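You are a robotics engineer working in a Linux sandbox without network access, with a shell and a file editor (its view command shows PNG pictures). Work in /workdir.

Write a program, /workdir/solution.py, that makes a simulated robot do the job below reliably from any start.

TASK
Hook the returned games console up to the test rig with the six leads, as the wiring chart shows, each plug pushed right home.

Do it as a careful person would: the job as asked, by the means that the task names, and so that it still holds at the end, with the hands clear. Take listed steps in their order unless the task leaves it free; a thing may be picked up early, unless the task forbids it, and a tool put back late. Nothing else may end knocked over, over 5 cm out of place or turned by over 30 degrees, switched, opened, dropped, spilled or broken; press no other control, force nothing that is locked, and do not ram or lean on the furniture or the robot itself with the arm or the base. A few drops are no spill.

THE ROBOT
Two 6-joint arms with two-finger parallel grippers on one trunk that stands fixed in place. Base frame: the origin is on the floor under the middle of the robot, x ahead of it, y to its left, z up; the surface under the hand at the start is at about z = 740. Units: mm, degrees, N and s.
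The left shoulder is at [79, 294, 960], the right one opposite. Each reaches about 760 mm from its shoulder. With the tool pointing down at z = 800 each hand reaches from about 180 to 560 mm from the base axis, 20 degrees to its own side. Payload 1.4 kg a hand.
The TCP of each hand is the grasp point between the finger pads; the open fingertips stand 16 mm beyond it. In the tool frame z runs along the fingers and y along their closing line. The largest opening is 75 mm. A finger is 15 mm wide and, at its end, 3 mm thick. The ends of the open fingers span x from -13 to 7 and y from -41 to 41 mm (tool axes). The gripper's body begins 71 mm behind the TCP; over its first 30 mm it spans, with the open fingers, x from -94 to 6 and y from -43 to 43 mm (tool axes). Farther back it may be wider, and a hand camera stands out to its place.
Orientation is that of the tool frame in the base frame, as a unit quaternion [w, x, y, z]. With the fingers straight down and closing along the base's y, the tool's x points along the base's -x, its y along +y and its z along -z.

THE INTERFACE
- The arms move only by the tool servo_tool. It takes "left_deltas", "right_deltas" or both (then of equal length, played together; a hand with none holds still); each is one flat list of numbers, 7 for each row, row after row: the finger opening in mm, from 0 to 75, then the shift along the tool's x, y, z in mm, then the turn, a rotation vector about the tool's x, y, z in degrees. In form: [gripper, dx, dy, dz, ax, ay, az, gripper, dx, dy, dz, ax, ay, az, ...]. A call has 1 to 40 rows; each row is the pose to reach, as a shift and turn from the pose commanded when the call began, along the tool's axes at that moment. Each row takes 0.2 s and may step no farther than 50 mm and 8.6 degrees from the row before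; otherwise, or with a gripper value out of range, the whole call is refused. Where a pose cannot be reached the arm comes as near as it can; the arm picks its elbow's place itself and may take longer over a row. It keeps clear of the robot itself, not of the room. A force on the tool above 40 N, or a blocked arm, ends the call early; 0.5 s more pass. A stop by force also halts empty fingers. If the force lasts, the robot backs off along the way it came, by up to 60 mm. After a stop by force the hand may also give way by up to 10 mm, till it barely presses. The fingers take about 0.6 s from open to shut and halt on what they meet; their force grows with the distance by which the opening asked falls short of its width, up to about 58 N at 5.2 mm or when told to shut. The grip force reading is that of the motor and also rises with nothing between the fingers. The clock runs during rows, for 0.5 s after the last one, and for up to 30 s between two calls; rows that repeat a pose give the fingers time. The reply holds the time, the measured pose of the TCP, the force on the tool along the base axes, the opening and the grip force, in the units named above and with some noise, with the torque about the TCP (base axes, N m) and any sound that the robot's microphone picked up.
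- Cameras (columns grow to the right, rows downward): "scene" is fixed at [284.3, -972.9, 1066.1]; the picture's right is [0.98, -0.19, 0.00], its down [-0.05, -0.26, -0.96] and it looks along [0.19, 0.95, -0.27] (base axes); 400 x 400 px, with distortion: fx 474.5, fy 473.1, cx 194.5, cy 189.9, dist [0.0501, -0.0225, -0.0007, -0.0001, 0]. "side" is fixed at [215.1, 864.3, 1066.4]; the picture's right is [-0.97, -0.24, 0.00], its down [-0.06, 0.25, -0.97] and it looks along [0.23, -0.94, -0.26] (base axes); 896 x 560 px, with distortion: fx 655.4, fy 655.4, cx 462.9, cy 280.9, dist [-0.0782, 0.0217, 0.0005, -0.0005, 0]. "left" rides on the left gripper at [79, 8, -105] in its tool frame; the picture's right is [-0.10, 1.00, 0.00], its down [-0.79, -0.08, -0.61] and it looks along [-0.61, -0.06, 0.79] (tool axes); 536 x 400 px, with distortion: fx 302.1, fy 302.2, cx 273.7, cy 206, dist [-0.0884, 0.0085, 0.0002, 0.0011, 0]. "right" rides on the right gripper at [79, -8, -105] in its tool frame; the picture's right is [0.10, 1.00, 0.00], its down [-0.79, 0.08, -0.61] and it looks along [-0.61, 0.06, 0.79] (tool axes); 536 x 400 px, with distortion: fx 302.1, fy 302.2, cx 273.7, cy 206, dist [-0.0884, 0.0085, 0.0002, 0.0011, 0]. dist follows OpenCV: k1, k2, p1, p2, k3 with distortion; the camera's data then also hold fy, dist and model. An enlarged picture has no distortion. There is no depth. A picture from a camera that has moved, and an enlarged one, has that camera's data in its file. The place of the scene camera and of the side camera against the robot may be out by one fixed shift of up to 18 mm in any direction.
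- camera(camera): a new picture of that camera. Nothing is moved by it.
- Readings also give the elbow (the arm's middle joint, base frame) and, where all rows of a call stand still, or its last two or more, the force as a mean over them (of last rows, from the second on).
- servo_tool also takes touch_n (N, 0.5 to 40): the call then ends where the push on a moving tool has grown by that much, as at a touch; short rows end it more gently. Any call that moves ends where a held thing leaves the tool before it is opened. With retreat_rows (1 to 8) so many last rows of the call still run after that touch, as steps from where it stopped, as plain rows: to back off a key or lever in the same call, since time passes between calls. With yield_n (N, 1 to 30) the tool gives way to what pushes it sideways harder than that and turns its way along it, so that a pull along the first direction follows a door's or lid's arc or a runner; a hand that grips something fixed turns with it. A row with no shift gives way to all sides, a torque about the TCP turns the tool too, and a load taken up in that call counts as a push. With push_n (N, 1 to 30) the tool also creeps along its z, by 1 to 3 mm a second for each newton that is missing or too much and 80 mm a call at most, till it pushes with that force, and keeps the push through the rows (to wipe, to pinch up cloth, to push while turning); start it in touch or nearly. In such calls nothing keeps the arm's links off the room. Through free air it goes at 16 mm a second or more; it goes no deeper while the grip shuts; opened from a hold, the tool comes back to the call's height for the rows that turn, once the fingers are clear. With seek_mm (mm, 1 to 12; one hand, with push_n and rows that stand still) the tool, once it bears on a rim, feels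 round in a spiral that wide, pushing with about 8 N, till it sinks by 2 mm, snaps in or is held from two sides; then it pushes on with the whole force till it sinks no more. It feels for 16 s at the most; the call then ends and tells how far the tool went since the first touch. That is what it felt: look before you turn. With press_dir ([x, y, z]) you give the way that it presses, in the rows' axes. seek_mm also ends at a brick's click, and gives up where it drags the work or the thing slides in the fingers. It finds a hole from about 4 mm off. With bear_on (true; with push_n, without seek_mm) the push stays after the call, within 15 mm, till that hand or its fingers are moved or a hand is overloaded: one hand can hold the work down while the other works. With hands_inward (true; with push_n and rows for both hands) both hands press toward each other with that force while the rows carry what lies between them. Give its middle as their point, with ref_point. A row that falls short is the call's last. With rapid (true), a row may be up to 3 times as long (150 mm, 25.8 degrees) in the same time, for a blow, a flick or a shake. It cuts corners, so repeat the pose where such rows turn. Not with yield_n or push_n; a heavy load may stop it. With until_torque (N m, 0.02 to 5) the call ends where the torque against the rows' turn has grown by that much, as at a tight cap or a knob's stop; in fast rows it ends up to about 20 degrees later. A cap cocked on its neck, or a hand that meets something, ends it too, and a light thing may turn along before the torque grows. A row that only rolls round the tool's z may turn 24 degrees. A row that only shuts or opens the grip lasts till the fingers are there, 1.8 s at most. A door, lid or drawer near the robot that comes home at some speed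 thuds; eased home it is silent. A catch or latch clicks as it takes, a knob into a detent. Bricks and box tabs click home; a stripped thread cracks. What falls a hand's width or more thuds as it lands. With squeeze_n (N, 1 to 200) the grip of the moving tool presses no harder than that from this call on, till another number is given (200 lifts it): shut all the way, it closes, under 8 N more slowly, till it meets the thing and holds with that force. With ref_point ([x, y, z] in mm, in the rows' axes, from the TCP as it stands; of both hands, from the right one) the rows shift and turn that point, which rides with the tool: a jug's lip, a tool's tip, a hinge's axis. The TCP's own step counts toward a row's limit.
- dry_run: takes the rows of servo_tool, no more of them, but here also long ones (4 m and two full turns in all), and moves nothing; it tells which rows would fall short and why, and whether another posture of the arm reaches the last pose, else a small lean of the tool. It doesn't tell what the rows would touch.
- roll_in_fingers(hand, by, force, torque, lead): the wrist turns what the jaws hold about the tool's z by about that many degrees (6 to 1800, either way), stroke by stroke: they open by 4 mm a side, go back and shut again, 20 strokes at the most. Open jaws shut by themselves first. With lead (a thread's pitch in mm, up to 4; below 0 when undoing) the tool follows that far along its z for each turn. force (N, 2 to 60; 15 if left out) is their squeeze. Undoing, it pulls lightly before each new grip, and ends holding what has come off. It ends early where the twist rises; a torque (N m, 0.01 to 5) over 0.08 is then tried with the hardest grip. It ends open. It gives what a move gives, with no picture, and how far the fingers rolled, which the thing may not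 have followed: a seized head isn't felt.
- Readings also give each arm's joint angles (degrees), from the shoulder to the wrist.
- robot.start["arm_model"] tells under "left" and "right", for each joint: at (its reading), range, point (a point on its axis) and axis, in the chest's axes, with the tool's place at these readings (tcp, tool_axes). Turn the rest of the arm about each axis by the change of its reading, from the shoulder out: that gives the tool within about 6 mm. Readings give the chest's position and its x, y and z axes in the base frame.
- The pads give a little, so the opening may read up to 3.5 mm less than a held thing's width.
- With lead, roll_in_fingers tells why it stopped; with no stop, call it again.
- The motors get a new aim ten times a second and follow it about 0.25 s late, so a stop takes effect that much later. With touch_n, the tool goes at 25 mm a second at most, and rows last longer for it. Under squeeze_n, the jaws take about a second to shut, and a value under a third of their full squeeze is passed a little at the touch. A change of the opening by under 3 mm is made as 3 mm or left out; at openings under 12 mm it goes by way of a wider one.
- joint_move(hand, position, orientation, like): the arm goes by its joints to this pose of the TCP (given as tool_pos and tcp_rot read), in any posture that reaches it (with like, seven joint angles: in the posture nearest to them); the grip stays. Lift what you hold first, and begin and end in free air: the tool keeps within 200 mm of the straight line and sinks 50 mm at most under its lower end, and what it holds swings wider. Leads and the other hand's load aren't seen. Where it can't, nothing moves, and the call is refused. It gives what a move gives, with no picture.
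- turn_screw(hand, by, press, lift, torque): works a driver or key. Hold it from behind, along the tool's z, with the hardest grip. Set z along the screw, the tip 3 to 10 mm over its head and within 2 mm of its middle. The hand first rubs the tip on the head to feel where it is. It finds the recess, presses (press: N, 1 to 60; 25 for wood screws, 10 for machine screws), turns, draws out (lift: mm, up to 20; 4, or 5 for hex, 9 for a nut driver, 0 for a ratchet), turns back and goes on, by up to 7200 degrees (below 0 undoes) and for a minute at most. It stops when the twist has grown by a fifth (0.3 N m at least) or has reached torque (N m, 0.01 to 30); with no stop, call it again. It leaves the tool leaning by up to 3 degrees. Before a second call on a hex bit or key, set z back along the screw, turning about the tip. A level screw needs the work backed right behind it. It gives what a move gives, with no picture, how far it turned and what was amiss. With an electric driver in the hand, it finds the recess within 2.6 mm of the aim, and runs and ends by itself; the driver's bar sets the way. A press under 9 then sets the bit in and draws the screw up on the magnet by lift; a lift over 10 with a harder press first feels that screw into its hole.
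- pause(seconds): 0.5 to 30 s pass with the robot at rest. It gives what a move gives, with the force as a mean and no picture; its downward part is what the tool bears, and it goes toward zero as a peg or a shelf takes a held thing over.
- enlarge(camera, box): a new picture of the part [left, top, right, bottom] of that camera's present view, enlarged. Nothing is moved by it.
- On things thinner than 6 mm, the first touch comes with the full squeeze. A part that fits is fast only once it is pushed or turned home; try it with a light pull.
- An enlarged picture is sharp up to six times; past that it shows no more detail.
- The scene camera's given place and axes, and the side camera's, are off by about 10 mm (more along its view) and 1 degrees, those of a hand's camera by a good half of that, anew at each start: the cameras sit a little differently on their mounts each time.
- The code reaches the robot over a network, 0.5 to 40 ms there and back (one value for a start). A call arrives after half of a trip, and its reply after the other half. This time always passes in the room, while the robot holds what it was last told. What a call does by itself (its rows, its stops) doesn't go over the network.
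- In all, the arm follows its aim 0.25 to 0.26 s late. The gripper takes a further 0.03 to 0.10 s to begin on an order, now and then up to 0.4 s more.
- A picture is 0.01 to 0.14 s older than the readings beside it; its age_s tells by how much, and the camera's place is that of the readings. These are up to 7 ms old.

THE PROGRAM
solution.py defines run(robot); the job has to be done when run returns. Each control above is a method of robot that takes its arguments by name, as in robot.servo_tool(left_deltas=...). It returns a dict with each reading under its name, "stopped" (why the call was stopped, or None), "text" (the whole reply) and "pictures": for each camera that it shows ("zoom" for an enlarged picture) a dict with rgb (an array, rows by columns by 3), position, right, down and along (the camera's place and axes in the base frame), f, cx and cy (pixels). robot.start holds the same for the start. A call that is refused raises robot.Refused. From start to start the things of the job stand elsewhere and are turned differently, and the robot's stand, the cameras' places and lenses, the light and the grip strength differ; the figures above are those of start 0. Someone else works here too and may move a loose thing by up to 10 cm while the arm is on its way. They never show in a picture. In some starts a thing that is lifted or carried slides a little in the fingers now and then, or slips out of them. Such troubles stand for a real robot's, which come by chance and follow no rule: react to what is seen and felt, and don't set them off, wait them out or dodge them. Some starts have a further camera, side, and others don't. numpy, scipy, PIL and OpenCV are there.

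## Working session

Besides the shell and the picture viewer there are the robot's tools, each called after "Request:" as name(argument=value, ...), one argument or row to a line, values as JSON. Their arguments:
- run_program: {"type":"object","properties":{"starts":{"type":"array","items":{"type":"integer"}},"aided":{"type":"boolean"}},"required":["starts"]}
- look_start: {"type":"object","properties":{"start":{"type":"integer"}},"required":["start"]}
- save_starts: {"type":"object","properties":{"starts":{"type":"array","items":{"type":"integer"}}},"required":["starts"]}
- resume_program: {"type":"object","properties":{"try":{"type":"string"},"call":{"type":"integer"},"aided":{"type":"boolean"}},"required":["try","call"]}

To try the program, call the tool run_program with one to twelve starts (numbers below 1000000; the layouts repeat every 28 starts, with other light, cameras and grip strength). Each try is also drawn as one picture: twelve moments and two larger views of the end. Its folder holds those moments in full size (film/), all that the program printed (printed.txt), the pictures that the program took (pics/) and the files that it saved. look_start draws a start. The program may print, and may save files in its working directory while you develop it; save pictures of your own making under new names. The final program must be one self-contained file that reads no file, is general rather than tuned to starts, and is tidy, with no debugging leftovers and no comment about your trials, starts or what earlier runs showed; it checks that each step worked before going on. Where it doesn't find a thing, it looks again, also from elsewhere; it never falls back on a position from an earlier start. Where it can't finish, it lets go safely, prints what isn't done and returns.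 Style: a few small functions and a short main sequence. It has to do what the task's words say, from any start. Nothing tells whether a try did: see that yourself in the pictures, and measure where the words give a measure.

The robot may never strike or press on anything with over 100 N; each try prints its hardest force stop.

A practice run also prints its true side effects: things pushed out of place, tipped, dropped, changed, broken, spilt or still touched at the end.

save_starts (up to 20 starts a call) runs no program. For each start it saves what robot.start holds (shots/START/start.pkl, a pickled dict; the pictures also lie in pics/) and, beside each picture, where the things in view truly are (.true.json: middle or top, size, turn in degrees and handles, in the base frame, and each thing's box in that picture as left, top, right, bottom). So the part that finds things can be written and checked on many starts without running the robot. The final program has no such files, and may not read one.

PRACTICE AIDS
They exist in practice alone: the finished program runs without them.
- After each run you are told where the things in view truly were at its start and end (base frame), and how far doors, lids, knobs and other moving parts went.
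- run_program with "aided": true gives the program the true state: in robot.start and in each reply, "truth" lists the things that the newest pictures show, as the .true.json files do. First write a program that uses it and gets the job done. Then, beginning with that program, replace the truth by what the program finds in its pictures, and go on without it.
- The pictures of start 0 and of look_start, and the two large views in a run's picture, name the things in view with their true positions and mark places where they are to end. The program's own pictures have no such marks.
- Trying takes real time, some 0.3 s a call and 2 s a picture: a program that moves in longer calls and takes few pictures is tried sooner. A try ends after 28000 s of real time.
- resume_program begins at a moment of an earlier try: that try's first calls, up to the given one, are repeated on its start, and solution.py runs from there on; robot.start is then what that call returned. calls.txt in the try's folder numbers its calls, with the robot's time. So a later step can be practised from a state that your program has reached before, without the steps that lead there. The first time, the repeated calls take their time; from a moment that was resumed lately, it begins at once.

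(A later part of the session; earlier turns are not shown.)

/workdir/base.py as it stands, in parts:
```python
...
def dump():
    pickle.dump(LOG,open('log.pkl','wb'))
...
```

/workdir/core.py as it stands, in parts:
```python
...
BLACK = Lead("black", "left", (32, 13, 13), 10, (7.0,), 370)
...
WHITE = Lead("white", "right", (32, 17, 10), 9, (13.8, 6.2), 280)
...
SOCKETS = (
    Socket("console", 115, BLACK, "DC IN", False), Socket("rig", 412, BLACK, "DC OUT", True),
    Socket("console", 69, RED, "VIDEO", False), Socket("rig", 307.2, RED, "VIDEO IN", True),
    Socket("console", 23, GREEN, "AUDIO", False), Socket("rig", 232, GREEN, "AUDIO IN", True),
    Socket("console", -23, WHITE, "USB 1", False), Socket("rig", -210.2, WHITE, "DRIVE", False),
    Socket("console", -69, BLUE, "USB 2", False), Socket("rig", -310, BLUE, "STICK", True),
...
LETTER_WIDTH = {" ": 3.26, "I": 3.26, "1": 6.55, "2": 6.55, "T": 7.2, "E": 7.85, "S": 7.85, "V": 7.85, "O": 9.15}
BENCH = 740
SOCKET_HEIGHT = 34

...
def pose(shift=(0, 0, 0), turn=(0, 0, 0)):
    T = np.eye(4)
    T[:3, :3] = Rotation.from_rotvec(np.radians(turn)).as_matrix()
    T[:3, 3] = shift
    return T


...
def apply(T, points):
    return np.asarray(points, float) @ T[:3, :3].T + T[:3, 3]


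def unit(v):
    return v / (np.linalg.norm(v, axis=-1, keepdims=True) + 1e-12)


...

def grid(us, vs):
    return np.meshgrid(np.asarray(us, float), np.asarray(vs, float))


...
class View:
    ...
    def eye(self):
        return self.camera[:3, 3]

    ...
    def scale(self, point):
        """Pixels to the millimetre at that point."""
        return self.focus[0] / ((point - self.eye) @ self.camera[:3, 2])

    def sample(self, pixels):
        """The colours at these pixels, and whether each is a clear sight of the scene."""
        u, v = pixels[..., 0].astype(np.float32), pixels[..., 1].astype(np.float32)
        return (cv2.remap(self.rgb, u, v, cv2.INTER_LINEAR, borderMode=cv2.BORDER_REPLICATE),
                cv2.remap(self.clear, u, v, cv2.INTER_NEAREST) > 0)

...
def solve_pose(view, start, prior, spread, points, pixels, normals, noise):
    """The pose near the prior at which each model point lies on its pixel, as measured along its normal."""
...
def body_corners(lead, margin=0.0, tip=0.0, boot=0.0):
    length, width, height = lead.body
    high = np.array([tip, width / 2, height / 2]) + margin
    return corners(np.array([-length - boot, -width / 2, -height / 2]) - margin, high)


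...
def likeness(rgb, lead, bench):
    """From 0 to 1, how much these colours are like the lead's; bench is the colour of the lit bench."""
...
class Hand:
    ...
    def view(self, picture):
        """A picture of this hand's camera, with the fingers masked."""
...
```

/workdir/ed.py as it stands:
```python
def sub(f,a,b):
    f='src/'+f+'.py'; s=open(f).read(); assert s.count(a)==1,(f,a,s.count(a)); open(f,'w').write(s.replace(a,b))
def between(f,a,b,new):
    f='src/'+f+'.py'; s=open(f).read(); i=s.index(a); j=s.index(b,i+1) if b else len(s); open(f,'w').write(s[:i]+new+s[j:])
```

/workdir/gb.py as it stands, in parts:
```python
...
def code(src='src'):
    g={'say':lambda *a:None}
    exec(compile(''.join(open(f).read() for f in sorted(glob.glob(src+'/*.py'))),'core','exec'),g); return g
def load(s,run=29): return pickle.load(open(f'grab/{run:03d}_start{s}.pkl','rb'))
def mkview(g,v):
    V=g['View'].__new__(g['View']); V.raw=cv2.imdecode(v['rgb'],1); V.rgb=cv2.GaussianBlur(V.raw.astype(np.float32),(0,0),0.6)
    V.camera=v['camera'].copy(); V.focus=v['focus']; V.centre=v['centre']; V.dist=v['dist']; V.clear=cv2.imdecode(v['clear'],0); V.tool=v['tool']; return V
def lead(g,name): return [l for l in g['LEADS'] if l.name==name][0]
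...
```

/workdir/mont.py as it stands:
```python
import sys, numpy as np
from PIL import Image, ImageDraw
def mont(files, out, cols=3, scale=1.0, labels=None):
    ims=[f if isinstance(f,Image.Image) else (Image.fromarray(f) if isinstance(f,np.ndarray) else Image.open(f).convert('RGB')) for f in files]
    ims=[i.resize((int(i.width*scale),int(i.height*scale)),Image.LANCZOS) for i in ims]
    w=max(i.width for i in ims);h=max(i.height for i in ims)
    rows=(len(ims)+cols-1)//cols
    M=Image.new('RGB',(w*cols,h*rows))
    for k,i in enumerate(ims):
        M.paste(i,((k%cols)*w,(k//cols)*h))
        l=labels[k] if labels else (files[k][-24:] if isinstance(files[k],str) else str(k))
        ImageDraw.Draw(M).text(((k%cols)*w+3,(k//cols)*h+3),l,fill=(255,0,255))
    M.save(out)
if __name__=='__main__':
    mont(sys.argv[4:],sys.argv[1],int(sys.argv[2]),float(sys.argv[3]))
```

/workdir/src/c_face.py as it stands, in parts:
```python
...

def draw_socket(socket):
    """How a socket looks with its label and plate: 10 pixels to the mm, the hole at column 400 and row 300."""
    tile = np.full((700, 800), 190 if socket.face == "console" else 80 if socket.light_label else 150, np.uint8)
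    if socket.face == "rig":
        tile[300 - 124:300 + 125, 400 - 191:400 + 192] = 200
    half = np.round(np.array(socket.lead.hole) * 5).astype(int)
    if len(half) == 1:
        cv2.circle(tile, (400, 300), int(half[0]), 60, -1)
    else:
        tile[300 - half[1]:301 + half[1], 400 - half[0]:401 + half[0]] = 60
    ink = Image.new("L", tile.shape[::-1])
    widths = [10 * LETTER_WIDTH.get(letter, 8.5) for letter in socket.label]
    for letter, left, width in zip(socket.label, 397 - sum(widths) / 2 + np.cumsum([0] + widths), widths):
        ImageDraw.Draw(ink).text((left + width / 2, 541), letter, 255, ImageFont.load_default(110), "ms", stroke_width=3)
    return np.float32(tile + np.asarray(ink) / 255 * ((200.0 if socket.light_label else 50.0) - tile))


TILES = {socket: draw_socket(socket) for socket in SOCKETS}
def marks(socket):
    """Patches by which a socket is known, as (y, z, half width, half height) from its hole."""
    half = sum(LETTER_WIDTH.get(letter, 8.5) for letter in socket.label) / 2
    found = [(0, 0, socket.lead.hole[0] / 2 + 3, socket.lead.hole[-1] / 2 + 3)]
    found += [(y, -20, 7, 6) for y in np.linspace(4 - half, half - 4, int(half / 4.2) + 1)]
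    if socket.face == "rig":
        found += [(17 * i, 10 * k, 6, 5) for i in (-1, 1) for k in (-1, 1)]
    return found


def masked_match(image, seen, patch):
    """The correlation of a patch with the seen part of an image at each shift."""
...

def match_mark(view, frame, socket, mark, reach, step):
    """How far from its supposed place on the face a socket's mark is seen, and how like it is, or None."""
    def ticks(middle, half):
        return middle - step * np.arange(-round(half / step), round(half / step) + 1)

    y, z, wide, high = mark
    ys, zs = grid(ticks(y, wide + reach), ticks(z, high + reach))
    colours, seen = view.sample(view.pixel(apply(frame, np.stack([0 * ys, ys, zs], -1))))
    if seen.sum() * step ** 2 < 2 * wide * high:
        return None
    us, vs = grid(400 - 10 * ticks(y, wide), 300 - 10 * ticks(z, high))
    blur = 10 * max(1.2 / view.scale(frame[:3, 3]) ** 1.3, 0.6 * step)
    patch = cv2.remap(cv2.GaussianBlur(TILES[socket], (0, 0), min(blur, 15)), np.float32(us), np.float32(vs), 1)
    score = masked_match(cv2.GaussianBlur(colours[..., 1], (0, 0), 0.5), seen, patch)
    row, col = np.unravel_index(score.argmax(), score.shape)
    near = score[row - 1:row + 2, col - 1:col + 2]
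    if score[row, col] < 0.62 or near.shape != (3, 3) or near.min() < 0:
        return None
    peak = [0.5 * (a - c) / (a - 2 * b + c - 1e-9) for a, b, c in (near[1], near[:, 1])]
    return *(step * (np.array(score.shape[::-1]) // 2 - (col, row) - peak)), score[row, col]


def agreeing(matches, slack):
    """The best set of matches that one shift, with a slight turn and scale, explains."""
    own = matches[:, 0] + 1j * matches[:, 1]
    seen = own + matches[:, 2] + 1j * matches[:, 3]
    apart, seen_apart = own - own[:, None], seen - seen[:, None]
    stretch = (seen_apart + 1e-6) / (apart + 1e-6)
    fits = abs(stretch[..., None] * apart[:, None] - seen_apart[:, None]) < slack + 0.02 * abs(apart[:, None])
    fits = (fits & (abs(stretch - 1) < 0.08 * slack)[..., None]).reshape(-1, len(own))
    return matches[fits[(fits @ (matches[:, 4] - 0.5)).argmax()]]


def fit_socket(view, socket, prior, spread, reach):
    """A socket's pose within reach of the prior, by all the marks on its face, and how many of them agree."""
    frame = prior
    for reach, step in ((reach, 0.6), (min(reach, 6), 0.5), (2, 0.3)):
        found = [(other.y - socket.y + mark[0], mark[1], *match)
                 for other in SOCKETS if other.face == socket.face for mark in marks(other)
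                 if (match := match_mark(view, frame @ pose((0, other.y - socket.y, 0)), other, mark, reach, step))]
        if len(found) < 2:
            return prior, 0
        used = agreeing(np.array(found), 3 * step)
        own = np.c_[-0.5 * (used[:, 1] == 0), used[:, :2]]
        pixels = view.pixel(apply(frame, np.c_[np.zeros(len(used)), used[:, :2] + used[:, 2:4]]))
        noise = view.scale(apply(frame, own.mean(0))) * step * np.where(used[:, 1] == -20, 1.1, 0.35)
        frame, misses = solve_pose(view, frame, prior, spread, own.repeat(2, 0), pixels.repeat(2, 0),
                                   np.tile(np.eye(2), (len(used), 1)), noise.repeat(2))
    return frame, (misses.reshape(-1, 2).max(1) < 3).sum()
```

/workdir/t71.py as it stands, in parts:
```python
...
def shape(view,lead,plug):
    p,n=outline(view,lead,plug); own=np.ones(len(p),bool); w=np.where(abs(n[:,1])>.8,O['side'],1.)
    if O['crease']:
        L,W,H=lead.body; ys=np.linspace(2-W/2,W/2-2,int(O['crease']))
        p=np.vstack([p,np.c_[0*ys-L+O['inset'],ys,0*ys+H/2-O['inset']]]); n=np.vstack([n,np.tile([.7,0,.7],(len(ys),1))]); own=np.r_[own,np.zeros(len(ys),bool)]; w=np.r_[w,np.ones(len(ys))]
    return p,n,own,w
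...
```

```bash
cd /workdir && cat > tmp/e.py <<'E'
from ed import *
sub('a_head','''BENCH = 740
''','''# Stretches of the console's top edge and ends, which no plug hides: y and z of their middles, and of their normals.
CONSOLE_EDGES = ([(y, 23.9, 0, 1) for y in range(-135, 136, 30)]
                 + [(148.7 * side, z, side, 0) for side in (-1, 1) for z in (-16, -4, 8)])
BENCH = 740
''')
between('c_face','def fit_socket(',None,'''def match_edges(view, frame, socket, reach):
    """For the console's edges that are seen near their places: the point, its pixel, the normal there and the noise."""
    across, along = grid(np.arange(-reach, reach, 0.2), range(-5, 6))
    for y, z, *normal in CONSOLE_EDGES if socket.face == "console" else ():
        point, normal, way = np.array([(0, y - socket.y, z), (0, *normal), (0, *normal[::-1])])
        colours, seen = view.sample(view.pixel(apply(frame, point + across[..., None] * normal + along[..., None] * way)))
        slope = np.gradient(np.log(np.median(colours[..., 1], 0) + 10), 0.2)
        slope = slope if normal[2] else abs(slope)
        if seen.all() and slope.max() > 0.08 and 3 < slope.argmax() < len(slope) - 4:
            weight = np.maximum(slope - 0.6 * slope.max(), 0) * (abs(across[0] - across[0, slope.argmax()]) < 2)
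            pixel, farther = view.pixel(apply(frame, point + weight @ across[0] / weight.sum() * normal + [0 * way, way]))
            noise = view.scale(apply(frame, point)) * (0.3 if normal[2] else 0.6)
            yield point, pixel, unit((farther - pixel)[::-1] * (1, -1)), noise


def match_marks(view, frame, socket, reach, step):
    """For the marks that agree on a face, twice each: the point, its pixel, a direction and the noise along it."""
    found = [(other.y - socket.y + mark[0], mark[1], *match)
             for other in SOCKETS if other.face == socket.face for mark in marks(other)
             if (match := match_mark(view, frame @ pose((0, other.y - socket.y, 0)), other, mark, reach, step))]
    for y, z, dy, dz, _ in agreeing(np.array(found), 3 * step) if len(found) > 1 else ():
        noise = view.scale(apply(frame, (0, y, z))) * step * (1.1 if z == -20 else 0.35)
        for direction in np.eye(2):
            yield (-0.5 * (z == 0), y, z), view.pixel(apply(frame, (0, y + dy, z + dz))), direction, noise


def fit_socket(view, socket, prior, spread, reach):
    """A socket's pose within reach of the prior, by all the marks on its face, and how many of them agree."""
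    frame = prior
    for reach, step in ((reach, 0.6), (min(reach, 6), 0.5), (2, 0.3)):
        marked = list(match_marks(view, frame, socket, reach, step))
        if not marked:
            return prior, 0
        edges = list(match_edges(view, frame, socket, min(reach + 1, 6))) if reach <= 8 else []
        frame, misses = solve_pose(view, frame, prior, spread, *map(np.array, zip(*marked, *edges)))
    return frame, (misses[:len(marked)].reshape(-1, 2).max(1) < 3).sum() + (misses[len(marked):] < 2).sum() // 3
''')
E
PYTHONPATH=. python3 tmp/e.py; cat > t72.py <<'E'
"""face fits: old against new"""
from gb import *
g=code(); S={s.label:s for s in g['SOCKETS']}
for run in sys.argv[1:]:
    F=pickle.load(open(f'grab/{run}.face','rb')); R=[]
    for f in F:
        if f['face']=='console' and f['spread'][1]!=40:
            V=mkview(g,f['view']); T,c=g['fit_socket'](V,S[f['label']],f['prior'],f['spread'],f['reach'])
            R.append([f['n'],f['count'],c,*g['offset'](f['result'],T),*g['offset'](f['prior'],f['result']),*g['offset'](f['prior'],T),V.raw.shape[0]==400 and V.focus[0]<400])
    R=np.array(R); np.set_printoptions(precision=2); R=R[R[:,-1]>0]
    for lo,hi in ((15,99),(8,15),(4,8),(0,4)):
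        A=R[(R[:,1]>=lo)&(R[:,1]<hi)]
        if len(A): print(run,lo,len(A),A[:,1:3].mean(0),'diff',A[:,3:9].mean(0),A[:,3:9].std(0))
    pickle.dump(R,open(f'tmp/{run}.cmp','wb'))
E
time python3 t72.py 037_start32 037_start40
```

```text
037_start32 15 42 [22.4 26.6] diff [-0.01  0.01 -0.   -0.    0.01 -0.  ] [0.02 0.01 0.02 0.01 0.1  0.02]
037_start32 8 28 [ 9.61 12.54] diff [-0.03  0.01 -0.08 -0.04 -0.34 -0.05] [0.34 0.05 0.21 0.07 0.64 0.15]
037_start32 4 50 [5.52 8.16] diff [ 0.13 -0.09 -0.24 -0.09 -0.7  -0.23] [0.83 0.33 1.24 0.2  0.74 0.56]
037_start32 0 14 [2.5  4.64] diff [ 0.46 -0.38  0.85  0.41 -0.47 -0.07] [6.91 2.77 8.35 2.52 1.9  3.85]
037_start40 15 50 [17.9 22. ] diff [-0.01  0.01 -0.01 -0.   -0.05 -0.  ] [0.07 0.02 0.05 0.03 0.09 0.04]
037_start40 8 26 [ 9.88 13.19] diff [-0.21  0.01  0.09 -0.01 -0.22 -0.03] [0.31 0.09 0.18 0.09 0.22 0.12]
037_start40 4 41 [5.56 7.95] diff [-0.75 -0.    0.07 -0.13 -0.04  0.08] [3.14 0.51 3.14 1.18 0.89 1.31]
037_start40 0 28 [2.07 3.32] diff [-2.26 -0.93  0.14  0.04  0.58 -0.89] [3.48 3.72 3.4  1.19 1.41 1.55]
real	5m19.549s
user	3m46.379s
sys	0m0.245s
```

```bash
cd /workdir; cat tmp/h1.log tmp/h2.log | grep -v seated; ps aux | grep 't6[57]' | head -3; python3 - <<'E'
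import pickle,numpy as np
np.set_printoptions(precision=1,suppress=True,linewidth=200)
for run in ('037_start32','037_start40'):
    R=pickle.load(open(f'/workdir/tmp/{run}.cmp','rb'))
    for r in R:
        if np.abs(r[3:6]).max()>2: print(run[-2:],r[:3].astype(int),'old',r[9:15],'new',r[15:21])
E
```

```text
037_start40 81
037_start45 63
037_start46 52
037_start29 43
037_start33 46
037_start50 43
037_start63 44
037_start65 44
037_start54 45
037_start40 432
037_start33 236
037_start54 243
037_start45 379
037_start46 278
037_start50 235
037_start41 350
32 [855   5   7] old [ 0.9  2.3 -0.5 -0.  -0.   0.7] new [-1.6  1.7  0.7 -0.2 -1.   0.1]
32 [1030    5    7] old [ 1.8 -0.1 -0.5  0.5 -0.  -0.5] new [ 4.2 -0.8 -2.5  0.1 -0.8 -1.1]
32 [1042    3    4] old [12.9  9.2 -2.5 -1.8  0.1 -6.9] new [-2.6  4.2 25.7  6.  -2.6  5.5]
32 [1042    2    2] old [ 8.6  9.9  0.  -1.   0.  -5.7] new [ 3.4 10.9  3.1 -0.2  0.  -4.2]
32 [1141    3    4] old [ 1.8 -3.7  5.8  2.1  1.4 -0.8] new [-1.1 -3.6  7.6  2.7 -0.5 -0.2]
32 [1141    3    4] old [ 2.5 -3.8  5.3  1.9  0.4 -1.1] new [ 0.4 -3.7  6.6  2.3  0.4 -0.4]
32 [1152    3    5] old [-6.  -0.8 12.5  3.3  1.4  1.7] new [-0.2 -0.2  9.6  1.8  3.1 -0.3]
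32 [1179    0    1] old [0. 0. 0. 0. 0. 0.] new [ 3.   6.5  1.9  0.5 -1.1  0.3]
32 [1188    3   11] old [-2.5  7.5  3.7 -1.9  2.  -1.1] new [-2.4  7.1 -0.9  0.5 -0.4 -1.2]
32 [1195    3    5] old [-4.8  0.6  9.5 -4.1  1.8 -0.3] new [-10.4  -0.1  13.3  -4.6   1.1  -2.2]
32 [1211    3    4] old [-13.7   2.5  14.5   5.8  -0.5   4.2] new [-0.8  2.1  6.2  3.   2.3  0.3]
32 [1211    2    4] old [-9.2  2.3 11.6  3.9 -0.2  2.3] new [ 2.6  2.   3.9  2.1  0.7 -1.2]
32 [1213    3    3] old [-8.5  1.7 11.1  4.4  1.7  1.6] new [-2.7  2.4  7.8  2.4  3.9 -1.9]
32 [1213    5    2] old [ 1.   1.1 -1.1  0.  -0.  -0.2] new [-0.2  2.6  6.4  0.9  1.3 -4. ]
40 [1234    6   12] old [ 0.8 -4.1  0.7  0.5  0.2 -1.6] new [ 3.7 -3.9 -1.4 -0.7 -0.1  0. ]
40 [1296    6    9] old [-1.4 -2.6  1.3  0.4  0.  -0.3] new [ 0.7 -2.3 -0.3 -0.9 -0.5  1. ]
40 [1327    2    3] old [ 3.7  1.   5.2 -0.4 -0.   1.1] new [-4.1 -0.9  9.  -1.3  0.6 -0.9]
40 [1334    6    7] old [-2.9 -2.5  1.9  0.1 -0.8 -1. ] new [-0.9 -2.5  0.4  0.6 -0.5 -0.4]
40 [1372    4    9] old [-3.7 -1.4  1.9  0.1 -1.1 -0.6] new [ 1.6 -1.1 -2.  -0.7 -0.1  1.6]
40 [1431    2    0] old [-3.9 -0.8  6.8  0.7  0.   0.7] new [ 0.  0.  0. -0. -0. -0.]
40 [1431    2    0] old [-2.7 -0.5  6.   1.   0.   1. ] new [ 0.  0.  0. -0. -0. -0.]
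40 [1433    0    2] old [ 0.  0.  0. -0. -0. -0.] new [ -9.9 -19.8  -8.5   2.9  -3.2   2.2]
40 [1435    3    2] old [-2.6  3.6  5.2 -1.2  1.7  0.7] new [-13.3   2.2  12.3  -2.7   0.3  -1.6]
40 [1515    7    4] old [-1.4 -3.6  0.2 -0.1  0.  -0.6] new [-12.8  -3.4  15.8   5.4   1.5   3.1]
40 [1522    3    8] old [-3.1 10.5  0.4 -1.1  0.3  1.8] new [-5.3  9.8 -1.   1.1  0.2 -1.9]
40 [1522    3    8] old [-2.9 10.6  0.7 -1.4  0.6  0.5] new [-5.3  9.8 -1.1  1.1  0.2 -1.9]
40 [1524    3    4] old [ 3.1  8.2  1.4 -0.5  0.1  0.7] new [ 0.4  8.2  3.5 -1.4  3.8 -1.7]
40 [1534    4    4] old [ 5.8  9.8 -0.6 -1.9  0.6  1.3] new [-5.   8.5  7.3 -4.7  2.4 -3.5]
40 [1559    3    2] old [ 2.7  0.8  5.   2.2  0.2 -2.5] new [-1.   0.5  7.4  2.9  2.8 -0.5]
40 [1566    4   10] old [ 4.7 -2.8  3.6  2.8  0.4 -1.7] new [-0.7 -0.8 -1.5  0.2 -0.7  0. ]
40 [1566    4   10] old [ 5.7 -2.9  2.9  2.6  0.2 -2.1] new [-0.6 -0.8 -1.6  0.2 -0.6  0. ]
40 [1573    2    9] old [-1.1  5.9  3.8 -0.8  0.1  1.6] new [-2.7  5.9  0.4  1.   0.1 -0.1]
40 [1573    2    9] old [-1.   5.9  3.7 -0.7  0.1  1.7] new [-2.7  5.9  0.4  1.   0.1 -0.1]
40 [1575    3    5] old [ 1.8  5.4  4.1 -1.   0.1  1.9] new [-3.3  5.5  7.5 -2.4  1.6 -1.3]
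40 [1575    3    5] old [ 1.5  5.4  4.2 -1.1  0.1  1.7] new [-3.1  5.5  7.4 -2.3  0.6 -1.1]
40 [1586    3    4] old [ 9.5 -1.9  2.  -2.6  0.1  1.9] new [ 7.1 -2.1  3.7 -3.1  1.4  0.7]
40 [1588    4    3] old [ 6.4 -5.8  6.  -3.6  0.7  2.9] new [ 0.3 -7.   9.7 -4.4  4.1 -0.5]
40 [1588    4    2] old [ 4.8 -6.   6.9 -3.8  0.7  1.8] new [ 2.4 -6.6  8.5 -3.5  1.2  0.5]
40 [1595    3    3] old [ 5.2  3.7 -2.4 -0.7  0.  -0.5] new [-3.6  1.1  3.6 -1.8  1.3 -2.7]
40 [1595    3    3] old [ 3.7  3.3 -1.4 -0.9 -0.  -0.8] new [ 1.   2.6  0.5 -1.2  0.6 -1.5]
```

```bash
cd /workdir && cat > t73.py <<'E'
from gb import *
g=code(); globals().update({k:g[k] for k in('pose','apply','grid','body_corners','likeness','masked_match','SOCKETS')}); S={s.label:s for s in SOCKETS}
def match_plug(view,frame,socket,reach,step,m=-.5):
    def ticks(middle, half): return middle - step * np.arange(-round(half / step), round(half / step) + 1)
    L=socket.lead; y,z,wide,high=0,L.body[2]/2-2,L.body[1]/2+5,7
    ys, zs = grid(ticks(y, wide + reach), ticks(z, high + reach))
    colours, seen = view.sample(view.pixel(apply(frame, np.stack([0 * ys, ys, zs], -1))))
    if seen.sum() * step ** 2 < 2 * wide * high: return None
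    eye=apply(np.linalg.inv(frame),view.eye); solid=body_corners(L,m)
    flat=eye[1:]+(solid-eye)[:,1:]*eye[0]/(eye[0]-solid[:,:1]); half=np.array([round(wide/step),round(high/step)])
    patch=cv2.fillConvexPoly(np.zeros(2*half[::-1]+1,np.float32),cv2.convexHull(np.int32(16*(((y,z)-flat)/step+half))),1,shift=4)
    patch=cv2.GaussianBlur(patch,(0,0),0.8/view.scale(frame[:3,3])/step)
    score=masked_match(np.float32(100*likeness(colours,L,np.median(colours[seen],0))),seen,patch)
    row, col = np.unravel_index(score.argmax(), score.shape)
    return *(step * (np.array(score.shape[::-1]) // 2 - (col, row))), score[row, col]
R={}
for f0 in sorted(glob.glob('grab/*.face')):
    for f in pickle.load(open(f0,'rb'))[::2]:
        if f['face']=='console' and f['count']>=9 and f['view']['focus'][0]<400:
            V=mkview(g,f['view'])
            for s in SOCKETS[::2]:
                r=match_plug(V,f['result']@pose((0,s.y-S[f['label']].y,0)),s,8,.4)
                if r and s.label!=f['label']: R.setdefault(s.lead.name,[]).append(r)
np.set_printoptions(precision=2)
for k,A in R.items():
    A=np.array(A); 
    for lo,hi in((.9,2),(.8,.9),(.62,.8)):
        B=A[(A[:,2]>lo)&(A[:,2]<=hi)]
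        if len(B): print(k,lo,len(B),'of',len(A),np.median(B[:,:2],0),1.5*np.median(abs(B[:,:2]-np.median(B[:,:2],0)),0),'far',(abs(B[:,:2]-np.median(A[A[:,2]>.85,:2],0)).max(1)>2).sum())
E
time python3 t73.py 2>/dev/null
```

```text
black 0.9 1 of 236 [-1.6 -1.6] [0. 0.] far 0
black 0.8 8 of 236 [-2.4 -3.6] [1.2 0.3] far 3
black 0.62 27 of 236 [-2. -4.] [1.2 1.2] far 19
red 0.9 142 of 243 [0.  0.4] [0.6 0.6] far 2
red 0.8 11 of 243 [-0.4  0.4] [0.6 1.2] far 3
red 0.62 15 of 243 [-2.8 -1.2] [7.8 4.8] far 14
white 0.9 68 of 241 [-1.2 -0.8] [2.4 0.6] far 9
white 0.8 12 of 241 [-2.6 -0.4] [2.1 0.3] far 6
white 0.62 2 of 241 [-1.2  8. ] [10.2  0. ] far 2
blue 0.9 114 of 276 [-0.4  0.4] [0.6 0.6] far 1
blue 0.8 2 of 276 [-0.4  0.4] [0.6 0. ] far 0
blue 0.62 27 of 276 [3.2 1.2] [4.2 8.4] far 24
yellow 0.9 81 of 259 [0.  0.8] [0.6 0.6] far 1
yellow 0.8 4 of 259 [0.8 0.4] [1.2 1.5] far 2
green 0.9 173 of 257 [0.4 0.8] [0.6 0.6] far 1
green 0.8 6 of 257 [0.4 1.2] [0.  0.9] far 1
green 0.62 5 of 257 [ 2.4 -4. ] [8.4 6. ] far 4
real	0m11.829s
user	0m11.138s
sys	0m0.364s
```

```bash
cd /workdir && cat > tmp/e.py <<'E'
from ed import *
between('c_face','def match_mark(','def agreeing(','''def face_window(view, frame, mark, reach, step):
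    """The colours round a mark's place on a face, seen square on, and which of them are in clear sight."""
    y, z, wide, high = mark
    ys, zs = grid(ticks(y, wide + reach, step), ticks(z, high + reach, step))
    return view.sample(view.pixel(apply(frame, np.stack([0 * ys, ys, zs], -1))))


def best_shift(image, seen, patch, step, least):
    """How far from the image's middle the patch is found, and how like it is there, or None."""
    score = masked_match(image, seen, patch)
    row, col = np.unravel_index(score.argmax(), score.shape)
    near = score[row - 1:row + 2, col - 1:col + 2]
    if score[row, col] < least or near.shape != (3, 3) or near.min() < 0:
        return None
    peak = [0.5 * (a - c) / (a - 2 * b + c - 1e-9) for a, b, c in (near[1], near[:, 1])]
    return *(step * (np.array(score.shape[::-1]) // 2 - (col, row) - peak)), score[row, col]


def match_mark(view, frame, socket, mark, reach, step):
    """How far from its supposed place on the face a socket's mark is seen, and how like it is, or None."""
    (y, z, wide, high), (colours, seen) = mark, face_window(view, frame, mark, reach, step)
    if seen.sum() * step ** 2 < 2 * wide * high:
        return None
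    us, vs = grid(400 - 10 * ticks(y, wide, step), 300 - 10 * ticks(z, high, step))
    blur = 10 * max(1.2 / view.scale(frame[:3, 3]) ** 1.3, 0.6 * step)
    patch = cv2.remap(cv2.GaussianBlur(TILES[socket], (0, 0), min(blur, 15)), np.float32(us), np.float32(vs), 1)
    return best_shift(cv2.GaussianBlur(colours[..., 1], (0, 0), 0.5), seen, patch, step, 0.62)


def match_seated(view, frame, lead, reach, step):
    """The same for the front of a brightly coloured plug that sits in the socket."""
    mark = 0, PLUG_MARK, lead.body[1] / 2 + 5, 7
    colours, seen = face_window(view, frame, mark, reach, step)
    if lead in (BLACK, WHITE) or not seen.any():
        return None
    eye, solid = apply(np.linalg.inv(frame), view.eye), body_corners(lead, -0.15)
    shadow = eye[1:] + (solid - eye)[:, 1:] * eye[0] / (eye[0] - solid[:, :1])
    half = np.round(np.divide(mark[2:], step)).astype(int)
    hull = cv2.convexHull(np.int32(16 * ((mark[:2] - shadow) / step + half)))
    patch = cv2.GaussianBlur(cv2.fillConvexPoly(np.zeros(2 * half[::-1] + 1, np.float32), hull, 1, shift=4), (0, 0), 1)
    return best_shift(np.float32(100 * likeness(colours, lead, np.median(colours[seen], 0))), seen, patch, step, 0.85)


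''')
between('c_face','def match_marks(','def fit_socket(','''def match_marks(view, frame, socket, reach, step):
    """For the marks that agree on a face, twice each: the point, its pixel, a direction and the noise along it."""
    found = []
    for other in (other for other in SOCKETS if other.face == socket.face):
        y, own = other.y - socket.y, frame @ pose((0, other.y - socket.y, 0))
        matches = [(y + mark[0], mark[1], match_mark(view, own, other, mark, reach, step)) for mark in marks(other)]
        matches += [(y, PLUG_MARK, match_seated(view, own, other.lead, reach, step))] * (other is not socket)
        found += [(y, z, *match) for y, z, match in matches if match]
    for y, z, dy, dz, _ in agreeing(np.array(found), 3 * step) if len(found) > 1 else ():
        noise = view.scale(apply(frame, (0, y, z))) * {LABEL_MARK: 1.1 * step, PLUG_MARK: 0.8}.get(z, 0.35 * step)
        for direction in np.eye(2):
            yield (-0.5 * (z == 0), y, z), view.pixel(apply(frame, (0, y + dy, z + dz))), direction, noise


''')
sub('c_face','found += [(y, -20, 7, 6)','found += [(y, LABEL_MARK, 7, 6)')
sub('c_face','''def draw_socket(''','''LABEL_MARK, PLUG_MARK = -20, 4  # how high over its hole a socket's label is, and the front edge of a plug in it


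def draw_socket(''')
sub('a_head','''def grid(us, vs):''','''def ticks(middle, half, step):
    return middle - step * np.arange(-round(half / step), round(half / step) + 1)


def grid(us, vs):''')
E
PYTHONPATH=. python3 tmp/e.py; cat > t72.py <<'E'
"""weak face fits: old against new"""
from gb import *
g=code(); S={s.label:s for s in g['SOCKETS']}; ims=[]
for run in sys.argv[1:]:
    F=pickle.load(open(f'grab/{run}.face','rb')); last=None
    for f in F:
        if f['face']=='console' and f['spread'][1]!=40 and f['count']<6 and f['reach']>8 and f['view']['focus'][0]<400 and f['n']!=last:
            last=f['n']; V=mkview(g,f['view']); T,c=g['fit_socket'](V,S[f['label']],f['prior'],f['spread'],f['reach'])
            print(run[-2:],f['n'],f['label'],f['count'],c,'old',g['offset'](f['prior'],f['result']),'new',g['offset'](f['prior'],T),flush=True)
E
(python3 t72.py 037_start32 037_start33 > tmp/o1 &  python3 t72.py 037_start40 > tmp/o2; wait); cat tmp/o1 tmp/o2
```

```text
32 855 NET 5 10 old [ 0.9  2.3 -0.5 -0.  -0.   0.7] new [-1.5  1.7  0.6 -0.1 -1.1  0.2]
32 951 DC IN 4 12 old [-0.3  2.1  0.9 -0.1  0.   0.2] new [-0.7  2.2  1.  -0.1 -1.   0.1]
32 952 DC IN 5 13 old [-0.8  2.2  1.2 -0.   0.   0.3] new [-1.   2.2  1.1 -0.  -1.2  0.2]
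32 989 DC IN 5 13 old [-1.7 -0.8  0.5  0.1  0.  -0.4] new [-2.3 -0.7  0.5  0.  -0.6 -0.2]
32 990 DC IN 5 12 old [-2.5 -0.7  0.9  0.2  0.  -0.2] new [-2.7 -0.6  0.6 -0.  -0.9 -0.2]
32 1042 DC IN 3 4 old [12.9  9.2 -2.5 -1.8  0.1 -6.9] new [-2.6  4.2 25.7  6.  -2.6  5.5]
32 1100 DC IN 5 9 old [ 4.   2.3  0.8 -0.1 -0.   0.3] new [ 4.8  2.   0.3 -0.1 -0.5  0.1]
32 1105 DC IN 4 9 old [-0.6 -0.3 -0.6  0.1  0.  -0.4] new [-0.  -0.6 -1.1  0.1 -0.6 -0.6]
32 1110 DC IN 5 10 old [ 0.8  0.1 -0.3 -0.1 -0.  -0.1] new [ 1.5  0.1 -1.  -0.3 -1.  -0.9]
32 1113 DC IN 5 10 old [-1.4 -0.5  0.  -0.   0.  -0.5] new [-1.  -0.5 -0.5 -0.2 -1.  -1.1]
32 1115 DC IN 3 8 old [-0.3 -0.1 -0.2  0.   0.  -0. ] new [-0.2 -0.  -0.6 -0.1 -0.6 -0.8]
32 1117 DC IN 5 9 old [-0.3 -0.  -0.   0.1  0.   0.3] new [-0.5 -0.1 -0.3  0.1 -0.9  0.2]
32 1118 DC IN 5 9 old [-0.4 -0.4 -0.1  0.   0.   0. ] new [-0.4 -0.5 -0.6  0.  -0.9 -0.1]
32 1121 DC IN 5 10 old [ 0.4  0.1  0.  -0.1 -0.  -0.2] new [ 0.9  0.1 -0.5 -0.2 -0.9 -0.9]
32 1123 DC IN 4 10 old [ 0.6  0.8 -0.1 -0.  -0.  -0.1] new [ 0.9  0.8 -0.6 -0.1 -1.  -0.7]
32 1125 DC IN 4 9 old [ 0.2  1.4  1.1 -0.1 -0.   0.2] new [ 0.4  1.6  0.7 -0.3 -0.8 -0.6]
32 1126 DC IN 5 11 old [-1.8 -1.5 -1.3  0.2  0.  -0. ] new [-1.3 -1.4 -1.9 -0.1 -1.1 -0.9]
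32 1129 DC IN 5 9 old [ 1.7  1.1  0.1  0.2 -0.  -0.2] new [ 2.   1.3 -0.4 -0.1 -0.7 -1.1]
32 1131 DC IN 5 9 old [-1.4  3.2  0.4  0.   0.  -0.1] new [-1.7  3.3  0.1 -0.1 -0.8 -0.1]
32 1141 DC IN 3 5 old [ 1.8 -3.7  5.8  2.1  1.4 -0.8] new [-1.2 -3.5  7.7  2.8 -0.4 -0.1]
32 1152 DC IN 3 6 old [-6.  -0.8 12.5  3.3  1.4  1.7] new [-1.  -0.3 10.   1.9  2.3 -0.1]
32 1166 DC IN 4 9 old [ 4.8  1.5 -0.5 -0.2 -0.  -0.1] new [ 6.1  1.5 -1.4 -0.6 -0.8 -1.3]
32 1179 VIDEO 2 12 old [ 9.  -4.4 12.6 -3.5  0.5 -0.9] new [ 8.  -5.  10.9 -1.7 -4.2 -0.8]
32 1181 VIDEO 5 14 old [ 0.9  0.8  0.8 -0.  -0.  -0.3] new [ 0.3  1.   0.4 -0.3 -2.7 -0.5]
32 1188 USB 1 3 14 old [-2.5  7.5  3.7 -1.9  2.  -1.1] new [-2.5  7.1 -0.9  0.5 -0.5 -1.2]
32 1195 USB 2 3 11 old [-4.8  0.6  9.5 -4.1  1.8 -0.3] new [-0.7  1.5 -0.1 -0.2 -0.6  0.2]
32 1204 NET 5 10 old [ 0.6 -0.2 -1.9 -0.1 -0.   0.4] new [ 1.4  0.1 -2.2 -0.   0.2  0.7]
32 1211 DC IN 3 5 old [-13.7   2.5  14.5   5.8  -0.5   4.2] new [ 0.3  2.   5.5  2.7  1.1 -0.4]
32 1213 DC IN 3 4 old [-8.5  1.7 11.1  4.4  1.7  1.6] new [-6.   2.   9.7  3.1  3.   0.9]
33 869 USB 2 5 11 old [-1.2 -2.6 -0.5  0.1  0.   0.1] new [-0.8 -2.4 -0.8  0.1 -1.   0.3]
33 870 USB 2 5 11 old [-0.6 -2.4 -1.   0.2  0.   0.2] new [-0.8 -2.3 -0.8  0.1 -1.2  0.3]
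33 942 USB 2 4 13 old [ 7.5  4.7  3.9 -1.9  0.2  2. ] new [ 0.2  2.1  1.5 -0.1 -1.1  0. ]
33 956 VIDEO 3 6 old [-2.7 -1.1  4.9  2.5  0.3  0.3] new [-2.8 -1.   4.9  2.5  0.3  0.3]
33 965 DC IN 3 14 old [-14.8   1.4  13.9   4.3   0.4   3.1] new [-1.4 -0.1 -2.7  0.2 -1.  -0. ]
33 974 NET 5 10 old [-4.5 -2.9 -3.3  1.5  0.  -1.7] new [-5.1 -3.  -3.3  1.5 -1.  -1.8]
33 983 USB 1 3 15 old [-1.6  6.5  5.  -0.9  0.2  1.8] new [-1.7  7.7 -0.1  0.7 -1.  -0.3]
33 990 USB 2 4 13 old [ 3.9 -1.8  4.3 -2.1  0.3  2.1] new [-1.3 -2.   0.4 -0.6 -1.  -0.3]
40 1327 NET 2 8 old [ 3.7  1.   5.2 -0.4 -0.   1.1] new [-0.2 -2.1  0.5 -0.4 -0.9  1.9]
40 1328 NET 0 10 old [ 0.  0.  0.  0. -0. -0.] new [-0.7 -2.   0.9 -0.5 -1.1  1.7]
40 1365 NET 0 10 old [ 0.  0.  0. -0. -0. -0.] new [ 0.7  0.1 -0.5 -0.4 -0.4  2.4]
40 1366 NET 0 9 old [ 0.  0.  0. -0. -0. -0.] new [-13.2  -2.8   6.   -1.8  -4.8  -1. ]
40 1372 NET 4 11 old [-3.7 -1.4  1.9  0.1 -1.1 -0.6] new [ 1.  -1.1 -1.6 -0.8 -0.3  1.4]
40 1426 NET 4 8 old [-0.2  0.6 -1.1 -0.1  0.   0.1] new [-2.   0.3 -0.2 -0.4 -0.4 -0.3]
40 1431 NET 2 4 old [-3.9 -0.8  6.8  0.7  0.   0.7] new [ 3.3  0.9  5.4 -1.2  0.6  4.3]
40 1433 NET 0 6 old [ 0.  0.  0. -0. -0. -0.] new [-2.6 -2.5  0.8  0.2 -0.8  0.2]
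40 1435 NET 3 2 old [-2.6  3.6  5.2 -1.2  1.7  0.7] new [-8.5  2.8  9.2 -2.1  1.4 -0.6]
40 1522 USB 1 3 12 old [-3.1 10.5  0.4 -1.1  0.3  1.8] new [-5.4  9.9 -1.   1.1  0.2 -1.9]
40 1524 USB 1 3 5 old [ 3.1  8.2  1.4 -0.5  0.1  0.7] new [-1.1  8.3  4.3 -1.9  2.3 -2.1]
40 1526 USB 1 2 0 old [-4.2  7.3 -2.7 -1.5  0.2  3.2] new [ 0.  0.  0. -0. -0. -0.]
40 1534 USB 2 4 6 old [ 5.8  9.8 -0.6 -1.9  0.6  1.3] new [-8.7  8.2 10.1 -5.   2.9 -4.8]
40 1541 NET 5 11 old [-10.3  -6.2  -0.2   1.8   0.   -3.8] new [-9.7 -6.1 -1.2  2.1 -0.8 -3.4]
40 1555 VIDEO 3 4 old [ 0.9  1.5  4.3  1.8  0.2 -2.6] new [-0.3  0.9  5.8  2.4  3.5 -0. ]
40 1557 VIDEO 2 7 old [-1.2  0.4  7.2  1.9  0.2 -0.2] new [-1.4  0.4  7.3  2.1  1.  -0.1]
40 1559 VIDEO 3 4 old [ 2.7  0.8  5.   2.2  0.2 -2.5] new [-1.   0.5  7.7  2.9  3.9 -0.1]
40 1566 DC IN 4 13 old [ 4.7 -2.8  3.6  2.8  0.4 -1.7] new [-0.8 -0.7 -1.5  0.2 -0.8 -0. ]
40 1573 USB 1 2 13 old [-1.1  5.9  3.8 -0.8  0.1  1.6] new [-2.9  6.   0.4  0.9 -0.  -0.2]
40 1575 USB 1 3 4 old [ 1.8  5.4  4.1 -1.   0.1  1.9] new [-11.3  -2.2  16.5  -3.    2.    1.4]
40 1586 USB 2 3 7 old [10.7 -1.8  1.2 -2.4  1.   2.1] new [ 0.9 -4.8  7.6 -3.9  3.4 -0.4]
40 1588 USB 2 4 6 old [ 6.4 -5.8  6.  -3.6  0.7  2.9] new [ 2.1 -6.6  8.7 -4.3  2.7  0.7]
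40 1595 NET 3 5 old [ 5.2  3.7 -2.4 -0.7  0.  -0.5] new [-2.7  1.5  2.6 -1.4  1.9 -2.6]
40 1597 NET 4 8 old [-1.6 -2.6 -3.8  1.4 -0.  -2.7] new [-1.2 -3.  -5.2  2.5 -2.1 -1.8]
```

```bash
cd /workdir && cat > t74.py <<'E'
from gb import *
g=code(); S={s.label:s for s in g['SOCKETS']}; ims=[]; lab=[]; pose=g['pose']; apply=g['apply']
for a in sys.argv[1:]:
    run,ns=a.split(':'); F=pickle.load(open(f'grab/037_start{run}.face','rb'))
    for n in eval(ns+','):
        f=[f for f in F if f['n']==n][0]; V=mkview(g,f['view']); s=S[f['label']]
        im=np.ascontiguousarray((255*(V.raw/255)**.8).astype(np.uint8))
        ag=g['agreeing']; got=[]
        def spy(m,slack): r=ag(m,slack); got.append((m,r)); return r
        g['agreeing']=spy; T,c=g['fit_socket'](V,s,f['prior'],f['spread'],f['reach']); g['agreeing']=ag
        m,r=got[0]
        for rows,col in((m,(255,128,0)),(r,(0,255,0))):
            for y,z,dy,dz,sc in rows:
                a_,b_=(tuple(np.int32(V.pixel(apply(f['prior'],p))*16)) for p in((0,y,z),(0,y+dy,z+dz)))
                cv2.line(im,a_,b_,col,1,cv2.LINE_AA,4); cv2.circle(im,b_,30 if z!=4 else 60,col,-1,cv2.LINE_AA,4)
        q=V.pixel(apply(T,[(0,148.7-s.y,24),(0,-148.7-s.y,24),(0,-148.7-s.y,-29),(0,148.7-s.y,-29)])); cv2.polylines(im,[np.int32(q*16)],True,(255,0,255),1,cv2.LINE_AA,4)
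        ims.append(im[::-1,::-1].copy()); lab.append(f'{run}:{n} {c}')
mont(ims,'tmp/a.png',3,1,lab)
E
python3 t74.py 32:1141,1211 33:956 40:1431,1555,1586
```

```text
(no output)
```

View /workdir/tmp/a.png

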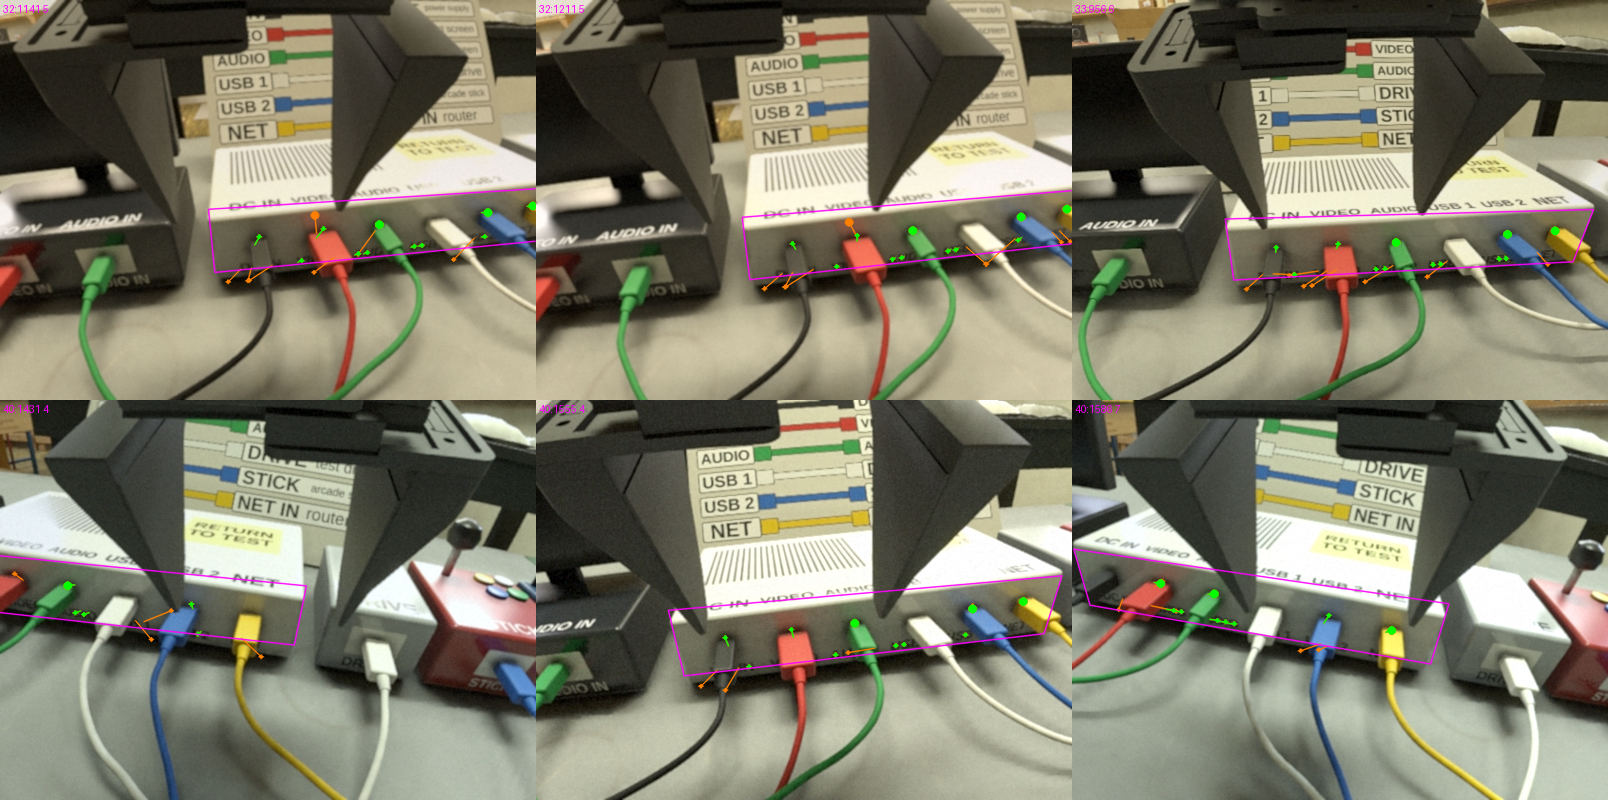

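```bash
cd /workdir && cat > t75.py <<'E'
from gb import *
g=code(); globals().update({k:g[k] for k in('pose','SOCKETS','match_mark','marks')}); S={s.label:s for s in SOCKETS}
R={}
for f0 in sorted(glob.glob('grab/*.face')):
    for f in pickle.load(open(f0,'rb'))[::4]:
        if f['count']>=9 and f['view']['focus'][0]<400:
            V=mkview(g,f['view'])
            for s in SOCKETS:
                if s.face==f['face'] and (r:=match_mark(V,f['result']@pose((0,s.y-S[f['label']].y,0)),s,marks(s)[0],12,.6)): R.setdefault((s.face,s.lead.name,max(abs(r[0]),abs(r[1]))<1.2),[]).append(r[2])
np.set_printoptions(precision=2)
for k in sorted(R): print(k,len(R[k]),np.percentile(R[k],[2,10,25,50,75,90,98]))
E
python3 t75.py
```

```text
('console', 'black', np.False_) 2 [0.63 0.64 0.65 0.67 0.69 0.71 0.71]
('console', 'black', np.True_) 99 [0.96 0.97 0.97 0.98 0.98 0.98 0.99]
('console', 'blue', np.False_) 46 [0.63 0.64 0.66 0.71 0.77 0.79 0.81]
('console', 'blue', np.True_) 77 [0.96 0.97 0.98 0.98 0.98 0.99 0.99]
('console', 'green', np.False_) 2 [0.64 0.64 0.65 0.67 0.68 0.69 0.7 ]
('console', 'green', np.True_) 46 [0.93 0.96 0.96 0.97 0.97 0.98 0.98]
('console', 'red', np.False_) 66 [0.63 0.67 0.68 0.72 0.81 0.84 0.87]
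('console', 'red', np.True_) 49 [0.95 0.96 0.97 0.98 0.98 0.98 0.99]
('console', 'white', np.False_) 1 [0.63 0.63 0.63 0.63 0.63 0.63 0.63]
('console', 'white', np.True_) 94 [0.97 0.97 0.98 0.98 0.98 0.99 0.99]
('console', 'yellow', np.True_) 82 [0.97 0.98 0.98 0.98 0.99 0.99 0.99]
('rig', 'black', np.False_) 12 [0.63 0.64 0.65 0.66 0.67 0.69 0.7 ]
('rig', 'black', np.True_) 42 [0.95 0.97 0.98 0.98 0.98 0.99 0.99]
('rig', 'blue', np.False_) 27 [0.65 0.69 0.69 0.72 0.75 0.78 0.81]
('rig', 'blue', np.True_) 76 [0.97 0.98 0.98 0.98 0.99 0.99 0.99]
('rig', 'green', np.False_) 3 [0.62 0.62 0.62 0.63 0.63 0.64 0.64]
('rig', 'green', np.True_) 16 [0.91 0.96 0.97 0.98 0.98 0.98 0.99]
('rig', 'red', np.False_) 16 [0.63 0.63 0.68 0.74 0.81 0.84 0.85]
('rig', 'red', np.True_) 28 [0.97 0.98 0.98 0.99 0.99 0.99 0.99]
('rig', 'white', np.True_) 27 [0.94 0.96 0.98 0.98 0.99 0.99 0.99]
('rig', 'yellow', np.True_) 29 [0.98 0.98 0.98 0.99 0.99 0.99 0.99]
```

```bash
cd /workdir && cat > tmp/e.py <<'E'
from ed import *
sub('c_face','seen, patch, step, 0.62)','seen, patch, step, 0.62 if z else 0.88)')
E
PYTHONPATH=. python3 tmp/e.py; (python3 t72.py 037_start32 037_start33 037_start54 037_start50 > tmp/o1 &  python3 t72.py 037_start40 037_start45 037_start46 > tmp/o2; wait); cat tmp/o1 tmp/o2 | wc -l; cat tmp/o1 tmp/o2 | sed -E 's/(DC|USB) /\1/' | awk '{print $5}' | sort -n | uniq -c | tr '\n' ';'; cat tmp/o1 tmp/o2 | sed -E 's/(DC|USB) /\1/' | awk '$5<8'
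```

```text
107
      2 4;      1 5;      6 6;      1 7;      4 8;     15 9;     20 10;     14 11;     16 12;     15 13;      9 14;      4 15;32 1042 DCIN 3 4 old [12.9  9.2 -2.5 -1.8  0.1 -6.9] new [-2.6  4.2 25.7  6.  -2.6  5.5]
54 746 NET 3 6 old [ 4.4  0.2  0.4 -0.   0.  -0.1] new [ 2.5 -0.3  1.3 -0.3 -0.3 -0.5]
54 751 NET 3 6 old [ 2.8  0.1  0.5  0.   0.  -0. ] new [ 2.1 -0.1  0.8 -0.1 -0.1 -0.1]
54 755 NET 4 6 old [ 3.1  0.2 -0.  -0.  -0.   0.1] new [ 1.7 -0.2  0.6 -0.2 -0.2 -0.2]
40 1433 NET 0 6 old [ 0.  0.  0. -0. -0. -0.] new [-2.6 -2.5  0.8  0.2 -0.8  0.2]
40 1524 USB1 3 7 old [ 3.1  8.2  1.4 -0.5  0.1  0.7] new [ 17.5  11.1 -11.2   4.7   4.8   5.4]
40 1575 USB1 3 4 old [ 1.8  5.4  4.1 -1.   0.1  1.9] new [-11.3  -2.2  16.5  -3.    2.    1.4]
40 1588 USB2 4 5 old [ 6.4 -5.8  6.  -3.6  0.7  2.9] new [-10.3 -10.7  15.4  -5.1   2.6  -2.6]
45 1472 DCIN 4 6 old [ 3.7  1.4  1.2 -0.1 -0.   0.4] new [ 6.8  0.6 -0.5 -0.6  0.2 -0.5]
45 1475 DCIN 4 6 old [-2.3 -0.2 -0.9  0.1  0.  -0.1] new [ 0.3 -0.9 -2.4 -0.3  0.1 -0.8]
```

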